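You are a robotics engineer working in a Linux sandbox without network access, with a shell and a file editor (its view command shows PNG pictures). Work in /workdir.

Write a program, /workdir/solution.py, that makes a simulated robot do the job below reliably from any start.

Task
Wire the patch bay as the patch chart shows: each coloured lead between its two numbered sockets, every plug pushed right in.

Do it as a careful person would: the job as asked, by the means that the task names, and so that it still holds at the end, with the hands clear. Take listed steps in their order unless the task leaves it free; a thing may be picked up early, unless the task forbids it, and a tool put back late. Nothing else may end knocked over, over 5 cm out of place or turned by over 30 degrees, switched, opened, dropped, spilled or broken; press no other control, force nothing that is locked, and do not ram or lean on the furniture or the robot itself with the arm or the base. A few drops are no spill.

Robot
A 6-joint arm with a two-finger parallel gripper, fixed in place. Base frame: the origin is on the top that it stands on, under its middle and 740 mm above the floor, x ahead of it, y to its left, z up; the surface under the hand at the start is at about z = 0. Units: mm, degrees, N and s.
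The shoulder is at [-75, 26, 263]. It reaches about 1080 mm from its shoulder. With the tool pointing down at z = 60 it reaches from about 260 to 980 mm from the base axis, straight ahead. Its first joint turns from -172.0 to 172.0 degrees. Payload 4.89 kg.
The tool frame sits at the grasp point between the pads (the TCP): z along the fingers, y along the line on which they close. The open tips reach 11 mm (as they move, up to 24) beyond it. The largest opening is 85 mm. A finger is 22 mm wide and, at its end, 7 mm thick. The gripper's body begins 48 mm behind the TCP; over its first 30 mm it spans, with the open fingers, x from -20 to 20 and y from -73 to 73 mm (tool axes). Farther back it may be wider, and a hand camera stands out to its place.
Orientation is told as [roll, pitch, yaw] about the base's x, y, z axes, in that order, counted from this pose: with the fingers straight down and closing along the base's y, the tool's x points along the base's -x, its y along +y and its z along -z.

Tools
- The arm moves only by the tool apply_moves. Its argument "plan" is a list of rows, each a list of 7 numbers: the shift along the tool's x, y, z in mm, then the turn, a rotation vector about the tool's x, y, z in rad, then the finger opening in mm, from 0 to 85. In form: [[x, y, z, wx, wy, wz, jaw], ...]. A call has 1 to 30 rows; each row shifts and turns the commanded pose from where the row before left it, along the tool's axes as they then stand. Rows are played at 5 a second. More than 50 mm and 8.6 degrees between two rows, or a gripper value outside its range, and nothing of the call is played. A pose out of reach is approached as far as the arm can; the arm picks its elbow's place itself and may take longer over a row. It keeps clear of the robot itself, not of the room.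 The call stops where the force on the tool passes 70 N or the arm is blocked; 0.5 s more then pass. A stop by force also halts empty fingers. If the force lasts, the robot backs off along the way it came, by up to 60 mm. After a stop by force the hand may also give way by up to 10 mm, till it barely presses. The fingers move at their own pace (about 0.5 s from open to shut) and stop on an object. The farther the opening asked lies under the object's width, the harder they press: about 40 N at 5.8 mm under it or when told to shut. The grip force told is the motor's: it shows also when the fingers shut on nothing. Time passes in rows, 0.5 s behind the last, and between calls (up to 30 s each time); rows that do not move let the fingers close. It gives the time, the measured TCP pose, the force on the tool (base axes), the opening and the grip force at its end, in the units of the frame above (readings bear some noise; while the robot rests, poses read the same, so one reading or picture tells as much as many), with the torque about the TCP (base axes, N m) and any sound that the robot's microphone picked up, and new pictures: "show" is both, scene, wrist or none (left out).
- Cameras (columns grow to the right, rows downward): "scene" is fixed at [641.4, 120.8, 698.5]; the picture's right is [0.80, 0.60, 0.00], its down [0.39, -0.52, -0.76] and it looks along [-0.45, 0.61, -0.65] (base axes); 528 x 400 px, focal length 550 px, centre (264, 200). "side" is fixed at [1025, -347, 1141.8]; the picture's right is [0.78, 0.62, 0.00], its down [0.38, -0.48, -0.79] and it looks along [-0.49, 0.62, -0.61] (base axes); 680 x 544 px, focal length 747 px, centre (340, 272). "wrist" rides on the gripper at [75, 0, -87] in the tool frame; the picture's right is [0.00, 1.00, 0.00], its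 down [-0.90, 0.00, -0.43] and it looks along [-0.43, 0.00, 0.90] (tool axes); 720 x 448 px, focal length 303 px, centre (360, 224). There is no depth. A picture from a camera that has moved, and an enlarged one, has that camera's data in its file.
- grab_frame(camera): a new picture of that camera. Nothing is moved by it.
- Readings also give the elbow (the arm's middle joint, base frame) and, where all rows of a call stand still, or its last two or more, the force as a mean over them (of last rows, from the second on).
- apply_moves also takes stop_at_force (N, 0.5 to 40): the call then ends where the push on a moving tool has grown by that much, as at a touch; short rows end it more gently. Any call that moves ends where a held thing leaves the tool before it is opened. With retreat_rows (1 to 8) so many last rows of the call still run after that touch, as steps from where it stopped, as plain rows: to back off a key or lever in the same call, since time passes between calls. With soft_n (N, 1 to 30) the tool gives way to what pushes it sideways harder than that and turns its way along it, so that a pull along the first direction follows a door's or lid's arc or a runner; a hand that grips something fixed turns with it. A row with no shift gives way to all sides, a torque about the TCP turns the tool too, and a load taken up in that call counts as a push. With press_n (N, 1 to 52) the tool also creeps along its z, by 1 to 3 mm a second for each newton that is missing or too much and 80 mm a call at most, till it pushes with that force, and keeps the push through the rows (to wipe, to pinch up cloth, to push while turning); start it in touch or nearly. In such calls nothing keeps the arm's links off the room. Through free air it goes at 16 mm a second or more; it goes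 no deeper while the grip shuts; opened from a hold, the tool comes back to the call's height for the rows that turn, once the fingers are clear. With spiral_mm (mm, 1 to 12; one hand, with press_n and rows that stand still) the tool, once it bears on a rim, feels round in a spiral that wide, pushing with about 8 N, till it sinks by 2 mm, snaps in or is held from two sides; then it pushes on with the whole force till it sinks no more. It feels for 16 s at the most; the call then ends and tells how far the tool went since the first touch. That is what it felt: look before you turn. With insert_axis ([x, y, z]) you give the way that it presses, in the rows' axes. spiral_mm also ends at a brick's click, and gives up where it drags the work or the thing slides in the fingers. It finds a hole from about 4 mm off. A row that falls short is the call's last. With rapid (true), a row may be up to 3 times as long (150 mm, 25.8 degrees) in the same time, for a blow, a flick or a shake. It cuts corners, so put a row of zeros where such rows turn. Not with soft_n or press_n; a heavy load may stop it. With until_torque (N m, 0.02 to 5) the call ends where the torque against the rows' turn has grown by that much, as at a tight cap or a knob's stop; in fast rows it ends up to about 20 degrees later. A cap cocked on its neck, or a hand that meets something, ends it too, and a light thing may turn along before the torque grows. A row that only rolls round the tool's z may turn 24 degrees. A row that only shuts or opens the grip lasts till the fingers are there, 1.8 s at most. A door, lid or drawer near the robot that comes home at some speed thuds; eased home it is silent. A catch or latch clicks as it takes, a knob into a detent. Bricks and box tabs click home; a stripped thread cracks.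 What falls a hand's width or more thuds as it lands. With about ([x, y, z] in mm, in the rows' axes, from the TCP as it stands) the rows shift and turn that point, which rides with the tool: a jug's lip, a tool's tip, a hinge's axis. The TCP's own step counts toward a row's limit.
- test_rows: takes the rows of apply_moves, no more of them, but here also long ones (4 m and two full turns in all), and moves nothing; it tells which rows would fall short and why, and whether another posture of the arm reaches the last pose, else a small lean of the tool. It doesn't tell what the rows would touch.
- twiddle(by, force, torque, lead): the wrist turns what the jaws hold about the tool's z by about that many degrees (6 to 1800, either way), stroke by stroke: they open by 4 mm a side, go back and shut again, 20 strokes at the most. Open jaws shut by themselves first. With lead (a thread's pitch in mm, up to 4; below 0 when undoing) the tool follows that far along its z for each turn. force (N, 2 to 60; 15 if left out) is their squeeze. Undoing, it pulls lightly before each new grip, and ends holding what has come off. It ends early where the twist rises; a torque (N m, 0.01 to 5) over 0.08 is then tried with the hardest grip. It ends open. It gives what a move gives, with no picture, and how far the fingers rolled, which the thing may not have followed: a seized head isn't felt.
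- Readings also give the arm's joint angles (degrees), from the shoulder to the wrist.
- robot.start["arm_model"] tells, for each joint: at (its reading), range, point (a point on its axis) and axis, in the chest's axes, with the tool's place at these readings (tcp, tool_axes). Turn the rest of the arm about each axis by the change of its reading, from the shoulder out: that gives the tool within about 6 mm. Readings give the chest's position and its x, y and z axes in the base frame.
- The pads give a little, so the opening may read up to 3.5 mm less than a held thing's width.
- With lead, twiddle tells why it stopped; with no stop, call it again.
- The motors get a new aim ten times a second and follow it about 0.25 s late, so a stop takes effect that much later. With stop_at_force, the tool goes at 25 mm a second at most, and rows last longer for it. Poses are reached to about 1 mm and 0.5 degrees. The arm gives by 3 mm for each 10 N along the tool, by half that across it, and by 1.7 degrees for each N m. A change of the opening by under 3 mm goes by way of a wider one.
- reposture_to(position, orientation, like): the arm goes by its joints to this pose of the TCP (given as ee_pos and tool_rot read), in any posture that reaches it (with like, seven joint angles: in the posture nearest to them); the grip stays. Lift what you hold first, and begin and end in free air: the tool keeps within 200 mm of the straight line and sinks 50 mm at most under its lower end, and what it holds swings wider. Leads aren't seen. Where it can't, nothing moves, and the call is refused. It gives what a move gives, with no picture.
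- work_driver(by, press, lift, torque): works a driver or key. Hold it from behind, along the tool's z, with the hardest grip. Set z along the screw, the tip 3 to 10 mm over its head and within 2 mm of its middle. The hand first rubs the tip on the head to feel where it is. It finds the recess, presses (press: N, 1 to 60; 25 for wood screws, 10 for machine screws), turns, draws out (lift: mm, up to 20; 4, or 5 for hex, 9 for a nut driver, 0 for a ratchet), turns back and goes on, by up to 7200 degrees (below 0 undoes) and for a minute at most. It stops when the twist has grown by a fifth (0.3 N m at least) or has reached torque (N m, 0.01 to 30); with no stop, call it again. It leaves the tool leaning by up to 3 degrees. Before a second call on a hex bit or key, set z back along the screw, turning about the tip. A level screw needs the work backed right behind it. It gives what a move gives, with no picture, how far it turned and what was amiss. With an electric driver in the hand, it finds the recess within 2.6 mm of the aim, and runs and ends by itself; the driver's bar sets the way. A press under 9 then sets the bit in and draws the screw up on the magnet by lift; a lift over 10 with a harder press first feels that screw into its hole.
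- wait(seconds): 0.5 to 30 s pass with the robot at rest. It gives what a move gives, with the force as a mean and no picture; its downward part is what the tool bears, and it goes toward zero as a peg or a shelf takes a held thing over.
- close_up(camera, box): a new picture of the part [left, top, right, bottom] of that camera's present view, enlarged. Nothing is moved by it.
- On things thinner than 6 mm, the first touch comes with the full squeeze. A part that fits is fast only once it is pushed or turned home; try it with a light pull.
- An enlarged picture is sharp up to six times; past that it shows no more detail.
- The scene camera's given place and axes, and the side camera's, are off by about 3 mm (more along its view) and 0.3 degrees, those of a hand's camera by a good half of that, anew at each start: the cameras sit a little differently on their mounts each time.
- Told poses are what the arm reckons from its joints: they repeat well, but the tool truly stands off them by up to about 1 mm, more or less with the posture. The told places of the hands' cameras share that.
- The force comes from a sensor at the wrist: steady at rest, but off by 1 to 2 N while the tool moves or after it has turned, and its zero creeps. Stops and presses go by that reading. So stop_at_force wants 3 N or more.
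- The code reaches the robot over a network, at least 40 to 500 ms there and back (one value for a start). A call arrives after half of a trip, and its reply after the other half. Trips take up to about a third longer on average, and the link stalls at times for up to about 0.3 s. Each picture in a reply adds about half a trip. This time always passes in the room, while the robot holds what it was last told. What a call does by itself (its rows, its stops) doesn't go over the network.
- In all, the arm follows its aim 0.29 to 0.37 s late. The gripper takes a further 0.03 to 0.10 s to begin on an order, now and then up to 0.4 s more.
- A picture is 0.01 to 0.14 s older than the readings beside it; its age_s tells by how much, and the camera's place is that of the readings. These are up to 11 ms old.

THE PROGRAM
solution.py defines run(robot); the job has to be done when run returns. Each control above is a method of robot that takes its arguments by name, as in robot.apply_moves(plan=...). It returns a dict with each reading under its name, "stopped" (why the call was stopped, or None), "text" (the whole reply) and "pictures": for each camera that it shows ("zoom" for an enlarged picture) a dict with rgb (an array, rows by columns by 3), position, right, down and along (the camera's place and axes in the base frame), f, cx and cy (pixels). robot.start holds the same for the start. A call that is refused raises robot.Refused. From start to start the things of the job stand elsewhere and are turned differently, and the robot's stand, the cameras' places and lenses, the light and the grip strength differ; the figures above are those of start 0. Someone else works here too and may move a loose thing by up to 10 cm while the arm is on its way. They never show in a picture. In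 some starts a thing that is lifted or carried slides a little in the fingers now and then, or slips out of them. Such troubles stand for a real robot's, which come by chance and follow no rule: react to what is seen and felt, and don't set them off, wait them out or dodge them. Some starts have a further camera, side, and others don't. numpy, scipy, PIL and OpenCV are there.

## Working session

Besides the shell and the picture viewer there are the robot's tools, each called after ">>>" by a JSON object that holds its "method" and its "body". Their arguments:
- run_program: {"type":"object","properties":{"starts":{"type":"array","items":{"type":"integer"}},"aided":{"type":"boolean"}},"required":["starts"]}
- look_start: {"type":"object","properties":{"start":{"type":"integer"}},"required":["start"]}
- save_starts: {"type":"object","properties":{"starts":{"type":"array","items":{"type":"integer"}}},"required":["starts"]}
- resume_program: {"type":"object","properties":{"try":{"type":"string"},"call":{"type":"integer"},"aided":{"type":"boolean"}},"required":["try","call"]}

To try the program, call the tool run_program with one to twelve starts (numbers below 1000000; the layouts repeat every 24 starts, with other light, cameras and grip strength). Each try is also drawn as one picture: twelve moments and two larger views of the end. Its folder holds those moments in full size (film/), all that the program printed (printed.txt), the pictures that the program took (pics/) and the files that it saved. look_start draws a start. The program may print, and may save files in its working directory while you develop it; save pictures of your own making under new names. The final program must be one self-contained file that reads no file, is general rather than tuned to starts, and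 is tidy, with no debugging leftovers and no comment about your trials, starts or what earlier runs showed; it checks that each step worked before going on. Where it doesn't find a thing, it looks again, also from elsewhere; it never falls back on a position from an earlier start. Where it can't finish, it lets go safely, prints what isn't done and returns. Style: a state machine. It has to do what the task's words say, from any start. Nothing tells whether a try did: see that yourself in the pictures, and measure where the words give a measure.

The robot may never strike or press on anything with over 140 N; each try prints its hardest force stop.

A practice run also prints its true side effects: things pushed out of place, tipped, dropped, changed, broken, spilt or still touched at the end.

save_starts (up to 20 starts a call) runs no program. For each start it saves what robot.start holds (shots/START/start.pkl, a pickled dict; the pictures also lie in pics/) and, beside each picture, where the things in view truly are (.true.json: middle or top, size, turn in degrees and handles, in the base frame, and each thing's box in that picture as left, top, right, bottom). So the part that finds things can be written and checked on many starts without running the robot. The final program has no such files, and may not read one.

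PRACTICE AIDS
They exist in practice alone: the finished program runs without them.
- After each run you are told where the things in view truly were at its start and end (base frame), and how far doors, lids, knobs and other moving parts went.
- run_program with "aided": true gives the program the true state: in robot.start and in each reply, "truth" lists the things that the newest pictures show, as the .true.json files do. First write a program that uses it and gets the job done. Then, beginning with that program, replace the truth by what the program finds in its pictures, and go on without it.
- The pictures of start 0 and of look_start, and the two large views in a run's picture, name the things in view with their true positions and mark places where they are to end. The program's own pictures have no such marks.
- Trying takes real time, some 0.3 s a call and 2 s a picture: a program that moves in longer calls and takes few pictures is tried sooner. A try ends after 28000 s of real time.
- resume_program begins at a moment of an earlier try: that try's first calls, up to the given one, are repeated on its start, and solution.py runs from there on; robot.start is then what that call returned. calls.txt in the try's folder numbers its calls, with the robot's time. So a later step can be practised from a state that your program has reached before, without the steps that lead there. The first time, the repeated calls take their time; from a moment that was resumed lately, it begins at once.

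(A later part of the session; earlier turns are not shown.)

```bash
cd /workdir && ls runs && wc -l parts/* && Q=1 python3 lg.py runs/015*
```

```text
003_start5
004_start0
005_start0
006_start0
007_start0
008_start1
008_start10
008_start15
008_start4
009_start0
009_start2
009_start3
010_start0
010_start11
010_start13
010_start17
010_start2
010_start8
011_start0
011_start1
011_start2
011_start3
012_start1
012_start2
012_start3
012_start4
012_start5
012_start6
013_start0
014_start6
015_start6
015_start7
015_start8
015_start9
  103 parts/10_head.py
  171 parts/15_arm.py
  104 parts/20_view.py
  146 parts/30_bay.py
   74 parts/40_chart.py
  239 parts/50_plugs.py
   80 parts/60_held.py
  270 parts/70_plan.py
  393 parts/80_job.py
 1580 total
== runs/015_start6
 FB
w12 T0; c63 w(190,57 h-52 p-8) 14 d009(-9,0) snap
y6 T0; y3; o8 T4; o10; c241 g(-244,68 h4 p3) 7 T4>(121,208 h-92) d029
g7 T4; c298 g(57,199 h-135) shift(121,208 h-92) d035
c319 g(113,204 h-117 p-8) shift(128,187 h-84) d037
c340 g(132,173 h-98 p-7) shift(121,208 h-92) d039
g9; r1 T4; c433 r(-105,155 h-123) shift(-47,208 h-92) d049
c454 r(-64,196 h-119) shift(-47,208 h-92) d051
c475 r(-71,181 h-114) shift(-47,208 h-92) d053 G0.7 W5.9
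r5; b2 T4; c567 b(-72,183 h-125) shift(-19,208 h-92) d063 G0.5
b4; c622 END t=1439 cpu=88
== runs/015_start7
 FB
r1 T4; r5; y3 T3; c135 y(-61,170,11 h-108 p5) shift(25,147 h-71) d017
y6; c191 w(-42,106 h10) shift(-22,141 h10) d023 G0.9 W8.1
c212 o(188,115 h-50) 8 T3>(164,165 h-77) d025 G2.6
c218 o(177,100 h-57) 10 T0>(-4,35 h13) d026 G2.6
c224 o(188,115 h-50) 8 T3>(164,165 h-77) d027 G2.6 short2.89
c242 o(188,115 h-50) shift(188,150 h-50) d029 G0.6 W7.5
o8 T3; c300 o(105,141,10 h-88 p4) 10 d035 half [-0.2 -0.3 0.2] [0.1 2.6 -1.7]  pit3 snap
w12 T0; c385 w(93,30 h-10 0.74) 14 d045 G1.1 short23.69
c403 w(94,30 h-10) shift(-9,208 h92) d047 G0.9 short21.69
c421 w(93,30 h-10 0.74) shift(-9,208 h92) d049 G0.9 short23.29
c439 w(93,30 h-10 0.73) shift(-9,208 h92) d051 G0.9 short22.09
c457 w(93,30 h-10 0.73) shift(-9,208 h92) d053 G0.9 short23.49
c475 w(93,30 h-10) shift(-9,208 h92) d055 G0.9 short21.79
c493 w(93,30 h-10 0.72) shift(-9,208 h92) d057 G0.9 short23.49
c511 w(93,30 h-10 0.74) shift(-9,208 h92) d059 G0.9 short21.69
c529 w(93,30 h-10 0.74) shift(-9,208 h92) d061 G0.9 short23.79
c547 w(93,30 h-10 0.74) shift(-9,208 h92) d063 G0.9 short21.79
c565 w(93,30 h-10 0.74) shift(-9,208 h92) d065 G0.9 short21.89
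c583 w(93,30 h-10 0.73) shift(-9,208 h92) d067 G0.9 short21.49
c601 w(93,30 h-10) shift(-9,208 h92) d069 G0.9 short21.59
c619 END t=1297 cpu=131
== runs/015_start8
 FB
o8 T4; c64 o(104,146 h-110) 10 d009 pit-3 snap
w12 T0; c135 w(130,27 h-31 0.72) 14 d017 G4.2
c141 w(130,27 h-31 0.72) 14 d018 G4.3 short24.59
c159 w(130,27 h-31 0.71) 14 d020 G4.5 short24.99
c177 w(130,27 h-31 0.72) shift(-9,208 h92) d022 G1.0 W8.0
w14; c234 y(-24,63 h-15) 6 T0>(-116,35 h13) d028 P17.3 P16.7 snap
c273 y(-40,29 h27 0.75) 3 d032 G4.4
c279 y(-40,29 h27 0.75) shift(93,208 h-92) d033 G0.8 W7.7
y3; r1 T4; c373 r(-107,65 h-73) shift(-47,208 h-92) d043 G0.3 ! heard thud
c395 r(-62,192 h-116) shift(-47,208 h-92) d045 G0.3
c416 r(-58,192 h-115) shift(-47,208 h-92) d047 G0.3
c437 r(-56,184 h-110) shift(-47,208 h-92) d049 G0.3
c458 r(-53,184 h-110) shift(-47,208 h-92) d051 G0.3
c479 r(-54,185 h-111) shift(-47,208 h-92) d053 G0.3
c500 r(-55,185 h-111) shift(-47,208 h-92) d055 G0.3
c521 r(-53,184 h-110) shift(-47,208 h-92) d057 G0.3
c542 r(-53,184 h-110) 5 d059 G1.1 short3.79 snap
b2 T4; c613 b(-78,182 h-126) 4 d067 G2.2 snap
g7 T4; g9; c718 END t=1609 cpu=120
== runs/015_start9
 FB
w14 T1; w12; c97 y(141,62 h-3) shift(86,97 h-3) d013 G1.6 short3.49
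c118 y(119,101 h1 p-3) shift(99,101 h1 p-3) d015 G2.6
g9 T0; c176 g(24,24 h35 p-8 0.71) 7 d021 G16.4
c182 g(24,24 h35 p-8 0.71) shift(-32,35 h13) d022 G1.6 short4.92 W3.2
c201 g(22,22 h42 0.70) shift(-32,35 h13) d024 G1.4 short6.05
c219 g(22,22 h43 0.69) shift(-32,35 h13) d026 G1.5 short4.65 W7.6
c240 g(22,21 h45 0.65) shift(-32,35 h13) d028 G1.7 short24.45
c258 g(23,21 h44 p-3 0.67) shift(-32,35 h13) d030 G1.8 short25.25
c276 g(23,21 h43 p-4 0.66) shift(-32,35 h13) d032 G1.8 short24.35
c294 g(22,21 h44 p-4 0.66) shift(-32,35 h13) d034 G1.8 short24.15
c312 g(23,21 h45 0.65) shift(-32,35 h13) d036 G1.7 short25.55
c330 g(23,21 h44 p-4 0.67) shift(-32,35 h13) d038 G1.7 short25.05
c348 g(22,21 h45 0.64) shift(-32,35 h13) d040 G1.7 short26.05
c366 g(23,21 h45 0.65) shift(-32,35 h13) d042 G1.8 short25.45
c384 g(23,21 h45 0.66) shift(-32,35 h13) d044 G1.9 short24.15
c402 g(23,21 h44 p-3 0.66) shift(-32,35 h13) d046 G1.8 short25.55
c420 g(23,21 h44 p-4 0.66) shift(-32,35 h13) d048 G1.7 short25.95
c438 g(23,21 h45 p-4 0.65) shift(-32,35 h13) d050 G1.7 short25.45
c456 g(23,21 h44 p-4 0.67) shift(-32,35 h13) d052 G1.8 short25.75
c474 g(22,21 h46 0.65) shift(-32,35 h13) d054 G1.8 short25.55
c492 g(23,21 h44 p-4 0.66) shift(-32,35 h13) d056 G1.9 short25.55
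c510 g(23,21 h44 p-5 0.67) shift(-32,35 h13) d058 G2.0 short25.35
c528 g(22,21 h45 0.64) shift(-32,35 h13) d060 G1.7 short25.95
c546 END t=1148 cpu=169
```

```bash
cd /workdir && cat parts/10_head* parts/15_arm* parts/20_view* parts/30_bay*
```

```text
"""Wire a patch bay as its chart shows.

The program is a state machine (class Job). It finds the bay, calibrates the hand camera
on it, reads the chart, and then moves one plug at a time: survey, look closely, grip,
carry, gauge, insert. What to do next is always decided from a fresh survey.
Units are mm, degrees and N, in the base frame unless a name says otherwise.
"""
import itertools
from collections import Counter
from dataclasses import dataclass, replace
from functools import cached_property, lru_cache

import cv2
import numpy as np
from scipy.spatial.distance import cdist
from scipy.spatial.transform import Rotation

COLOURS = ("red", "orange", "yellow", "green", "blue", "white")
HUES = {"red": (-25, 10), "orange": (12, 34), "yellow": (36, 66), "green": (85, 165), "blue": (195, 250)}

# The bay, in its own frame: s along the sockets, d out of the face, z up from the table.
SOCKETS, PITCH, SOCKET_Z = 14, 28.0, 30.0
RING_RADIUS, HOLE_RADIUS = 8.5, 3.75
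BAY_HALF_LENGTH, BAY_DEPTH, BAY_TOP = 216.0, 100.0, 62.0
LABEL_HALF_WIDTH, LABEL_BACK, LABEL_FRONT = 13.0, -37.8, -3.8
BAND_MARGIN = 0.15  # on the chart: the dark band beyond its outer cells, in cell widths

# A plug, along its axis from the front of its body; the pin is on the positive side.
PIN_LENGTH, PIN_RIM, PIN_RADIUS = 30.0, 28.8, 3.2
BODY_LENGTH, BODY_RADIUS = 30.0, 7.25
SHOULDER_END, BOOT_END = -31.5, -42.0
CABLE_LENGTH, CABLE_RADIUS = 285.0, 2.0
# Where the fingers may take it: how far behind the body's front, and its radius there.
BODY_HOLDS = tuple((back, BODY_RADIUS) for back in (14.5, 17.5, 21.0, 25.0))
ANY_HOLDS = (*BODY_HOLDS, (-16.0, PIN_RADIUS), (2.0, BODY_RADIUS), (33.0, BODY_RADIUS), (45.0, 4.3))

# Heights of the TCP: clear of the bay, for a survey, and with a whole lead hanging free.
CARRY_Z, SURVEY_Z, HANG_Z = 105.0, 250.0, 410.0
HANGING_OFFSET = (12.0, 78.0)  # the free plug of a hanging lead: aside of the TCP, and behind it
WORK_HALF_LENGTH = 265.0  # leads are set down no farther than this from the bay's middle
SHORTEST_SPAN = 152.0  # from shoulder to wrist, with the arm folded as far as it goes
BACKWARD_LEAN = 11.0  # of the upper arm at most, so that the elbow meets nothing behind the robot
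TOUCH_HEIGHT = 11.0  # the pin feels for the face this far above its socket
RELEASE_OPENING = 18.5  # the fingers still fit between two neighbouring plugs
HELD_BOX = [215, 208, 505, 388]  # the part of the hand camera's view that shows a held plug
WRONG = 2.5
HARD = 3.5  # planning cost above which a plug is rather shifted to a better place first

UP = np.array([0.0, 0.0, 1.0])


class GiveUp(Exception):
    """The job cannot go on; the message says why."""


# ---------------------------------------------------------------- geometry

def unit(v):
    return v / np.maximum(np.linalg.norm(v, axis=-1, keepdims=True), 1e-9)


def wrap(angle):
    return (angle + 180.0) % 360.0 - 180.0


def direction(heading, pitch=0.0):
    h, p = np.radians(heading), np.radians(pitch)
    return np.array([np.cos(h) * np.cos(p), np.sin(h) * np.cos(p), np.sin(p)])


def heading_of(v):
    return float(np.degrees(np.arctan2(v[1], v[0])))


def tool_axes(heading, pitch=0.0, roll=0.0):
    """Tool axes (columns) with the fingers down and the tool's -x along direction(heading, pitch)."""
    turn = Rotation.from_euler("xyz", [roll, -pitch, heading], degrees=True)
    return turn.as_matrix() @ np.diag([-1.0, 1.0, -1.0])


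def lattice(*axes):
    return np.stack(np.meshgrid(*axes, indexing="ij"), -1)


def peak_offset(before, at, after):
    """Place of a parabola's peak through three samples, from the middle one."""
    return np.clip((before - after) / np.minimum(2 * (before - 2 * at + after), -1e-9), -0.5, 0.5)


def robust_fit(misses, x, prior, spread, tolerance):
    """The x that makes misses(x) small, heeding little those far over tolerance; x stays near prior."""
    stiffness = 1 / np.asarray(spread, float) ** 2
    for _ in range(2):
        miss = misses(x)
        slopes = np.stack([(misses(x + nudge) - miss) / 1e-3 for nudge in 1e-3 * np.eye(len(x))], 1)
        step = np.zeros(len(x))
        for leniency in (8, 4, 2, 1, 1, 1):
            weighted = slopes.T / (1 + ((miss + slopes @ step) / (leniency * tolerance)) ** 2)
            step = -np.linalg.solve(weighted @ slopes + np.diag(stiffness), weighted @ miss + stiffness * (x - prior))
        x = x + step
    return x


# ---------------------------------------------------------------- the arm

@dataclass
class Pose:
    position: np.ndarray
    heading: float
    pitch: float = 0.0
    roll: float = 0.0

    @cached_property
    def axes(self):
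        return tool_axes(self.heading, self.pitch, self.roll)

    def moved(self, shift):
        return Pose(self.position + shift, self.heading, self.pitch, self.roll)

    def at_height(self, z):
        return self.moved(UP * (z - self.position[2]))

    def leaned(self, toward, angle):
        """The pose with the fingers tipped toward a level direction."""
        tip = Rotation.from_rotvec(angle * np.cross(toward, UP), degrees=True)
        roll, pitch, heading = (tip * Rotation.from_matrix(self.axes * [-1, 1, -1])).as_euler("xyz", degrees=True)
        return Pose(self.position, heading, -pitch, roll)

    def world(self, points):
        return self.position + points @ self.axes.T

    def local(self, points):
        return (points - self.position) @ self.axes


def tip_depth(opening):
    """How far the fingertips reach beyond the TCP."""
    return float(np.sqrt(57.15 ** 2 - (opening / 2 - 5) ** 2) - 33.15)


def hand_blocks(opening):
    """The gripper as convex blocks of eight corners each, in the tool frame."""
    tip, pad = tip_depth(opening), opening / 2
    # Each block runs between two sections: (z, half width in x, inner y, outer y).
    sections = [((tip, 11, pad, pad + 7.5), (tip - 38, 11, pad, pad + 7.5)),
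                ((tip - 6.5, 8, pad, pad + 12.5), (tip - 39, 8, pad, pad + 14)),
                ((tip - 39, 13.5, pad, pad + 15), (tip - 46, 13.5, pad, pad + 31)),
                ((tip - 42, 20, pad, pad + 14), (-82, 20, 5, 22)),
                ((tip - 46, 13.5, pad, pad + 31), (-86, 13.5, 5, 73)),
                ((-48, 20, 0, 38), (-78, 20, 0, 38)),
                ((-78, 38, 0, 42), (-200, 42, 0, 42))]
    return [np.array([[[(x, side * y, z) for y in (inner, outer)] for x in (-half, half)]
                      for z, half, inner, outer in block], float)
            for block in sections for side in (-1, 1)]


@lru_cache(None)
def hand_points(opening):
    """Points all over the gripper, in the tool frame."""
    shares = [np.c_[1 - part, part] for part in (np.linspace(0, 1, count) for count in (8, 3, 3))]
    return np.concatenate([np.einsum("ai,bj,ck,ijkx->abcx", *shares, block).reshape(-1, 3) for block in hand_blocks(opening)])


class Arm:
    """Moves to absolute poses, keeping track of the pose that the robot was last told."""

    def __init__(self, robot):
        self.robot = robot
        self.heard = ""
        self.note(robot.start)
        self.aim = self.pose
        self.jaw = min(85.0, self.width)
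        model = robot.start["arm_model"]
        joints, axes, tcp = (np.array(model[key], float) for key in ("point", "axis", "tcp"))
        self.shoulder = joints[0] + robot.start["chest position"]
        self.side_offset = (tcp - joints[0]) @ axes[1]
        self.upper_arm, self.forearm = np.linalg.norm(np.cross(np.diff(joints[2:5], axis=0), axes[1]), axis=1)
        self.wrist_link = abs((tcp - joints[5]) @ axes[5])
        self.hand_length = (tcp - joints[5]) @ axes[6]

    def note(self, reply):
        roll, pitch, yaw = reply["tool_rot"]
        self.pose = Pose(np.array(reply["ee_pos"], float), yaw, -pitch, roll)
        self.force = np.array(reply.get("mean force", reply["contact_force"]), float)
        self.width = float(reply["width"])
        self.wrist = float(reply["joint angles"][-1])
        self.stopped = reply["stopped"]
        self.heard += str(reply.get("heard") or "")

    def outward(self, position):
        """Level vector from the first joint's axis to a position."""
        return (position - self.shoulder) * [1, 1, 0]

    def swing(self, position):
        """The heading of the arm's plane, with the wrist at a position."""
        out = self.outward(position)
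        return heading_of(out) - np.degrees(np.arcsin(np.clip(self.side_offset / np.linalg.norm(out), -1, 1)))

    def wrist_angle(self, pose):
        """The last joint's angle at a pose with the fingers about straight down."""
        return wrap(self.wrist + self.swing(pose.position) - self.swing(self.pose.position) - pose.heading + self.pose.heading)

    def span(self, pose):
        """From shoulder to wrist at a pose, in the arm's plane: ahead and up."""
        fingers = pose.axes[:, 2]
        wrist = pose.position - self.hand_length * fingers
        ahead = direction(self.swing(wrist))
        return np.array([ahead, UP]) @ (wrist - self.wrist_link * unit(np.cross(np.cross(ahead, UP), fingers)) - self.shoulder)

    def slack(self, pose):
        """How much farther than for this pose the arm could stretch."""
        return self.upper_arm + self.forearm - np.linalg.norm(self.span(pose))

    def room(self, pose):
        """How much farther than for this pose the arm could draw in."""
        span, elbow = self.span(pose), self.upper_arm * direction(90 + BACKWARD_LEAN)[:2]
        return min(np.linalg.norm(span) - SHORTEST_SPAN, np.linalg.norm(span - elbow) - self.forearm)

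    def rows(self, poses, step):
        """Rows through the poses, each turn going the way round that the last joint allows."""
        rows, last = [], self.aim
        for goal in poses:
            start = last
            short_way = wrap(goal.heading - start.heading)
            wrist_way = self.wrist_angle(start) - self.wrist_angle(goal)
            turn = np.array([short_way + 360 * round((wrist_way - short_way) / 360),
                             goal.pitch - start.pitch, goal.roll - start.roll])
            shift = goal.position - start.position
            count = int(max(np.linalg.norm(shift) / step, abs(turn).sum() / 8.3)) + 1
            for part in np.arange(1, count + 1) / count:
                here = Pose(start.position + part * shift, *(np.array([start.heading, start.pitch, start.roll]) + part * turn))
                spin = Rotation.from_matrix(last.axes.T @ here.axes).as_rotvec()
                rows.append([float(v) for v in (*last.local(here.position), *spin, self.jaw)])
                last = here
        return rows

    def can_reach(self, pose):
        return self.slack(pose) > 9 and self.room(pose) > 0

    def within_reach(self, pose):
        """The pose, leaned and then shifted as far as the arm needs to get there."""
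        out = direction(self.swing(pose.position))
        for tries in range(60):
            far, near = self.slack(pose) < 15, self.room(pose) < 8
            if not (far or near):
                break
            toward = out if far else -out
            pose = pose.leaned(toward, 2.5) if tries < (10 if far else 7) else pose.moved(-10 * toward)
        return pose

    def move(self, *poses, step=45.0, jaw=None, rest=0, touch=None):
        """Go through the poses, then stand for rest rows. Returns False if something stopped it."""
        if jaw is not None:
            self.jaw = float(jaw)
        rows = self.rows(poses, step) + [[0.0] * 6 + [self.jaw]] * rest
        options = {} if touch is None else {"stop_at_force": touch}
        for chunk in np.array_split(np.array(rows), (len(rows) + 29) // 30):
            self.note(self.robot.apply_moves(plan=chunk.tolist(), **options))
            if self.stopped:
                self.aim = self.pose
                return False
        self.aim = poses[-1] if poses else self.aim
        return True

    def travel(self, *poses, **options):
        """A move that ends in free air, where the measured pose shows what the robot was told."""
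        arrived = self.move(*poses, **options)
        self.aim = self.pose
        return arrived

    def grip(self, opening):
        self.move(jaw=opening, rest=1)


# ---------------------------------------------------------------- pictures

def ramp(x, low, high):
    return np.clip((x - low) / (high - low), 0.0, 1.0)


def colour_shares(rgb):
    """How well each white-balanced pixel matches each chromatic lead colour, from 0 to 1."""
    hue, saturation, value = cv2.split(cv2.cvtColor(rgb.astype(np.float32), cv2.COLOR_RGB2HSV))
    hue = np.where(hue > 300, hue - 360, hue)
    vivid = ramp(saturation, 0.25, 0.55) * ramp(saturation * value, 8, 22)
    return {name: vivid * ramp(hue, low - 3, low + 1) * ramp(-hue, -high - 3, -high + 1)
            for name, (low, high) in HUES.items()}


class View:
    """A picture with its camera. mount corrects the camera: shift (3), turn (3), focal length in %."""

    def __init__(self, picture, mount=None, hand=None, opening=85.0):
        self.picture, self.hand, self.opening = picture, hand, opening
        self.height, self.width = picture["rgb"].shape[:2]
        self.centre = np.array([picture["cx"], picture["cy"]], float)
        self.remount(np.zeros(7) if mount is None else mount)

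    def remount(self, mount):
        told = np.array([self.picture[k] for k in ("right", "down", "along")], float).T
        self.position = np.asarray(self.picture["position"], float) + told @ mount[:3]
        self.axes = told @ Rotation.from_rotvec(mount[3:6], degrees=True).as_matrix()
        self.focal = self.picture["f"] * (1 + mount[6] / 100)

    def project(self, points):
        local = (points - self.position) @ self.axes
        return self.centre + self.focal * local[..., :2] / np.maximum(local[..., 2:], 1e-3)

    def rays(self, pixels):
        local = (np.asarray(pixels, float) - self.centre) / self.focal
        return unit(np.concatenate([local, np.ones_like(local[..., :1])], -1) @ self.axes.T)

    def on_level(self, pixels, z):
        rays = self.rays(pixels)
        return self.position + rays * (z - self.position[2]) / np.minimum(rays[..., 2:], -1e-3)

    def sample(self, layer, pixels, outside=0.0):
        """Values of a picture-sized layer at pixel places of any shape."""
        flat = np.clip(pixels.reshape(-1, 2) - 0.5, -9, 9999).astype(np.float32)
        padded = np.concatenate([flat, np.zeros((-len(flat) % 1024 or 1024, 2), np.float32)])
        values = cv2.remap(layer, padded.reshape(-1, 1024, 2), None, cv2.INTER_LINEAR,
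                           borderMode=cv2.BORDER_CONSTANT, borderValue=(outside,) * 4)
        return values.reshape(len(padded), -1)[:len(flat)].reshape(pixels.shape[:-1] + layer.shape[2:])

    def at(self, layer, points, outside=0.0):
        return self.sample(layer, self.project(points), outside)

    @cached_property
    def rgb(self):
        return np.asarray(self.picture["rgb"], np.float32)

    @cached_property
    def grey(self):
        return self.rgb.mean(2)

    @cached_property
    def balanced(self):
        """The picture with its colour cast taken out, judged by the dull pixels."""
        dull = (np.ptp(self.rgb, axis=2) < 0.35 * self.rgb.max(2)) & (self.grey >= np.median(self.grey))
        cast = np.median(self.rgb[dull] / (self.grey[dull, None] + 1e-3), axis=0) if dull.any() else 1.0
        return cv2.GaussianBlur(self.rgb, (0, 0), 0.6) / np.float32(cast)

    @cached_property
    def clear(self):
        """1 where the gripper does not hide the scene."""
        blocks = hand_blocks(self.opening)[:-2] if self.hand else []
        hidden = self.silhouette(*(self.hand.world(block) for block in blocks))
        return cv2.erode((~hidden).astype(np.float32), np.ones((5, 5), np.uint8))

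    def silhouette(self, *solids):
        """Mask of the pixels covered by convex solids, each given by its corners."""
        mask = np.zeros((self.height, self.width), np.uint8)
        for corners in solids:
            pixels = np.clip(self.project(corners.reshape(-1, 3)), -3e4, 3e4)
            cv2.fillConvexPoly(mask, cv2.convexHull(pixels.astype(np.int32)), 1)
        return mask > 0


def edge_lines(view, points, outward, reach):
    """Short lines of pixels across an outline; returns them with their directions and px per mm."""
    pixels = view.project(points)
    across = view.project(points + outward) - pixels
    steps = np.linspace(-reach, reach, 41)
    return pixels[:, None] + across[:, None] * steps[:, None], unit(across), np.linalg.norm(across, axis=1)


def strongest_edges(lines, strength):
    """The pixel where each line's edge strength peaks, and that strength."""
    rows = np.arange(len(lines))
    best = strength[:, 1:-1].argmax(1) + 1
    fraction = peak_offset(*(strength[rows, best + k] for k in (-1, 0, 1)))
    return lines[rows, best] + (lines[:, 1] - lines[:, 0]) * fraction[:, None], strength[rows, best]


def slope_along(samples):
    return np.gradient(cv2.GaussianBlur(samples, (7, 1), 1.2), axis=1)


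# ---------------------------------------------------------------- the bay

def socket_s(number):
    return (number - (SOCKETS + 1) / 2) * PITCH


class Frame:
    """Axes on the table: s to the right of a heading, d against it, z up."""

    def __init__(self, x, y, heading):
        self.origin = np.array([x, y, 0.0])
        self.heading = float(wrap(heading))
        self.inward = direction(heading)
        self.axes = np.array([direction(heading - 90), -self.inward, UP]).T

    def world(self, sdz):
        return self.origin + np.asarray(sdz, float) @ self.axes.T

    def local(self, points):
        return (points - self.origin) @ self.axes


class Bay(Frame):
    """The bay's place: the middle of its face on the table, and the heading of a plug going in."""

    def before(self, number):
        return Frame(*self.world([socket_s(number), 0, 0])[:2], self.heading)

    def clearance(self, points):
        """Distance of points from the bay's box; 0 inside it."""
        middle = np.array([0, -BAY_DEPTH / 2, BAY_TOP / 2])
        half = np.array([BAY_HALF_LENGTH, BAY_DEPTH / 2, BAY_TOP / 2])
        return np.linalg.norm(np.maximum(abs(self.local(points) - middle) - half, 0), axis=-1)


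def match_label_strip(view, around, span, headings, cell):
    """Best place for a bright strip on the dark top of the bay: (score up to 1, Bay)."""
    brightness = np.log(cv2.GaussianBlur(view.grey, (0, 0), 0.7) + 8)
    margin = int(220 / cell)
    count = int(span / cell)
    steps = np.arange(-count - margin, count + margin + 1) * cell
    grid = lattice(steps, steps, [BAY_TOP])[:, :, 0]
    best = (-9.0, None)
    for heading in headings:
        frame = Bay(around[0], around[1], heading)
        plan = view.at(brightness, frame.world(grid), float(np.median(brightness)))
        wide, narrow, thin = (cv2.blur(plan, (int(d / cell) | 1, int(s / cell) | 1))
                              for s, d in ((52, 28), (12, 28), (52, 12)))

        def shifted(layer, s, d):
            i, j = margin + round(s / cell), margin + round(d / cell)
            return layer[i:i + 2 * count + 1, j:j + 2 * count + 1]

        score = 0.0
        for s in np.arange(-3, 4) * 56:
            strip = shifted(wide, s, -20)
            behind = np.maximum(shifted(wide, s, -52), shifted(wide, s, -80))
            score = score + np.tanh(1.5 * (strip - behind)) + 0.3 * np.tanh(3 * (strip - shifted(thin, s, 4)))
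        for side in (-1, 1):
            score = score + np.tanh(1.5 * (shifted(narrow, side * 188, -20) - shifted(narrow, side * 200, -20)))
        i, j = np.unravel_index(score.argmax(), score.shape)
        if score[i, j] / 11.1 > best[0]:
            place = frame.world([(i - count) * cell, (j - count) * cell, 0])
            best = (float(score[i, j] / 11.1), Bay(place[0], place[1], heading))
    return best


def search_bay(view, around, span, headings):
    _, rough = match_label_strip(view, around, span, headings, 4.0)
    return match_label_strip(view, rough.origin, 16, rough.heading + np.arange(-3, 3.1, 0.75), 2.0)


@lru_cache(None)
def bay_outline():
    """Bright-to-dark edges of the labels and socket rings: points, outward normals, socket (0: label)."""
    rows = []
    for number in range(1, SOCKETS + 1):
        s = socket_s(number)
        for side in (-1, 1):
            rows += [[s + side * 9, LABEL_BACK, BAY_TOP, 0, -1, 0, 0], [s + side * 10, LABEL_FRONT, BAY_TOP, 0, 1, 0, 0]]
            rows += [[s + side * LABEL_HALF_WIDTH, d, BAY_TOP, side, 0, 0, 0] for d in (-25, -22)]
        for radius, sense, count in ((RING_RADIUS, 1, 20), (HOLE_RADIUS, -1, 8)):
            for a in np.arange(count) * 2 * np.pi / count:
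                rows.append([s + radius * np.cos(a), 0, SOCKET_Z + radius * np.sin(a),
                             sense * np.cos(a), 0, sense * np.sin(a), number])
    rows = np.array(rows, float)
    return rows[:, :3], rows[:, 3:6], rows[:, 6].astype(int)


def bay_edges(view, bay, reach, chosen):
    """The chosen outline points that the view shows: points in the bay's frame, pixels, normals."""
    points, outward, socket = (part[chosen] for part in bay_outline())
    world, outward = bay.world(points), outward @ bay.axes.T
    lines, _, _ = edge_lines(view, world, outward, reach)
    grey = view.sample(view.grey, lines, np.nan)
    inside = np.isfinite(grey).all(1) & (view.at(view.clear, world) > 0.99)
    grey = np.nan_to_num(grey)
    pixels, _ = strongest_edges(lines, -slope_along(grey))
    fall = (np.maximum.accumulate(grey, 1) + 6) / (grey + 6)
    facing = np.where(socket[:, None] > 0, -bay.inward, UP)
    seen = inside & (fall.max(1) > 1.3) & ((unit(view.position - world) * facing).sum(1) > 0.4)
    tangent = unit(view.project(world + np.cross(facing, outward)) - view.project(world))
    return points[seen], pixels[seen], (tangent[:, ::-1] * [1, -1])[seen]


def confirmed(views, bay):
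    """The share of label edges that show where they should; 0 if more do with the bay one socket along."""
    is_label = bay_outline()[2] == 0
    counts = []
    for shift in (0, -PITCH, PITCH):
        place, edges = Bay(*bay.world([shift, 0, 0])[:2], bay.heading), set()
        for view in views:
            points, pixels, normals = bay_edges(view, place, 4.0, is_label)
            miss = ((view.project(place.world(points)) - pixels) * normals).sum(1)
            edges.update(map(tuple, points[abs(miss) < 1.2]))
        counts.append(len(edges))
    return counts[0] / is_label.sum() * (max(counts) < counts[0] + 4)


def fit_bay(views, bay, mount=None):
    """Refine the bay's place on its edges, and the camera's mount too if one is given; returns both."""
    is_label = bay_outline()[2] == 0
    x = np.r_[bay.origin[:2], bay.heading, [] if mount is None else mount]
    prior = np.r_[x[:3], 0 * x[3:]]
    spread = [100, 100, 100, 2, 2, 5, 0.3, 0.3, 0.3, 0.4][:len(x)]

    def misses(view, place, edges):
        points, pixels, normals = edges
        return ((view.project(place.world(points)) - pixels) * normals).sum(1)

    def adopt(x):
        for view in views if mount is not None else []:
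            view.remount(x[3:])
        return Bay(*x[:3])

    def all_misses(x):
        place = adopt(x)
        return np.concatenate([misses(view, place, edges) for view, edges in zip(views, found)])

    for reach, chosen in ((5.0, is_label), (3.5, slice(None)), (2.5, slice(None)), (2.5, slice(None))):
        found = [bay_edges(view, bay, reach, chosen) for view in views]
        x = robust_fit(all_misses, x, prior, spread, 0.6)
        bay = adopt(x)
    return bay, x[3:]
```

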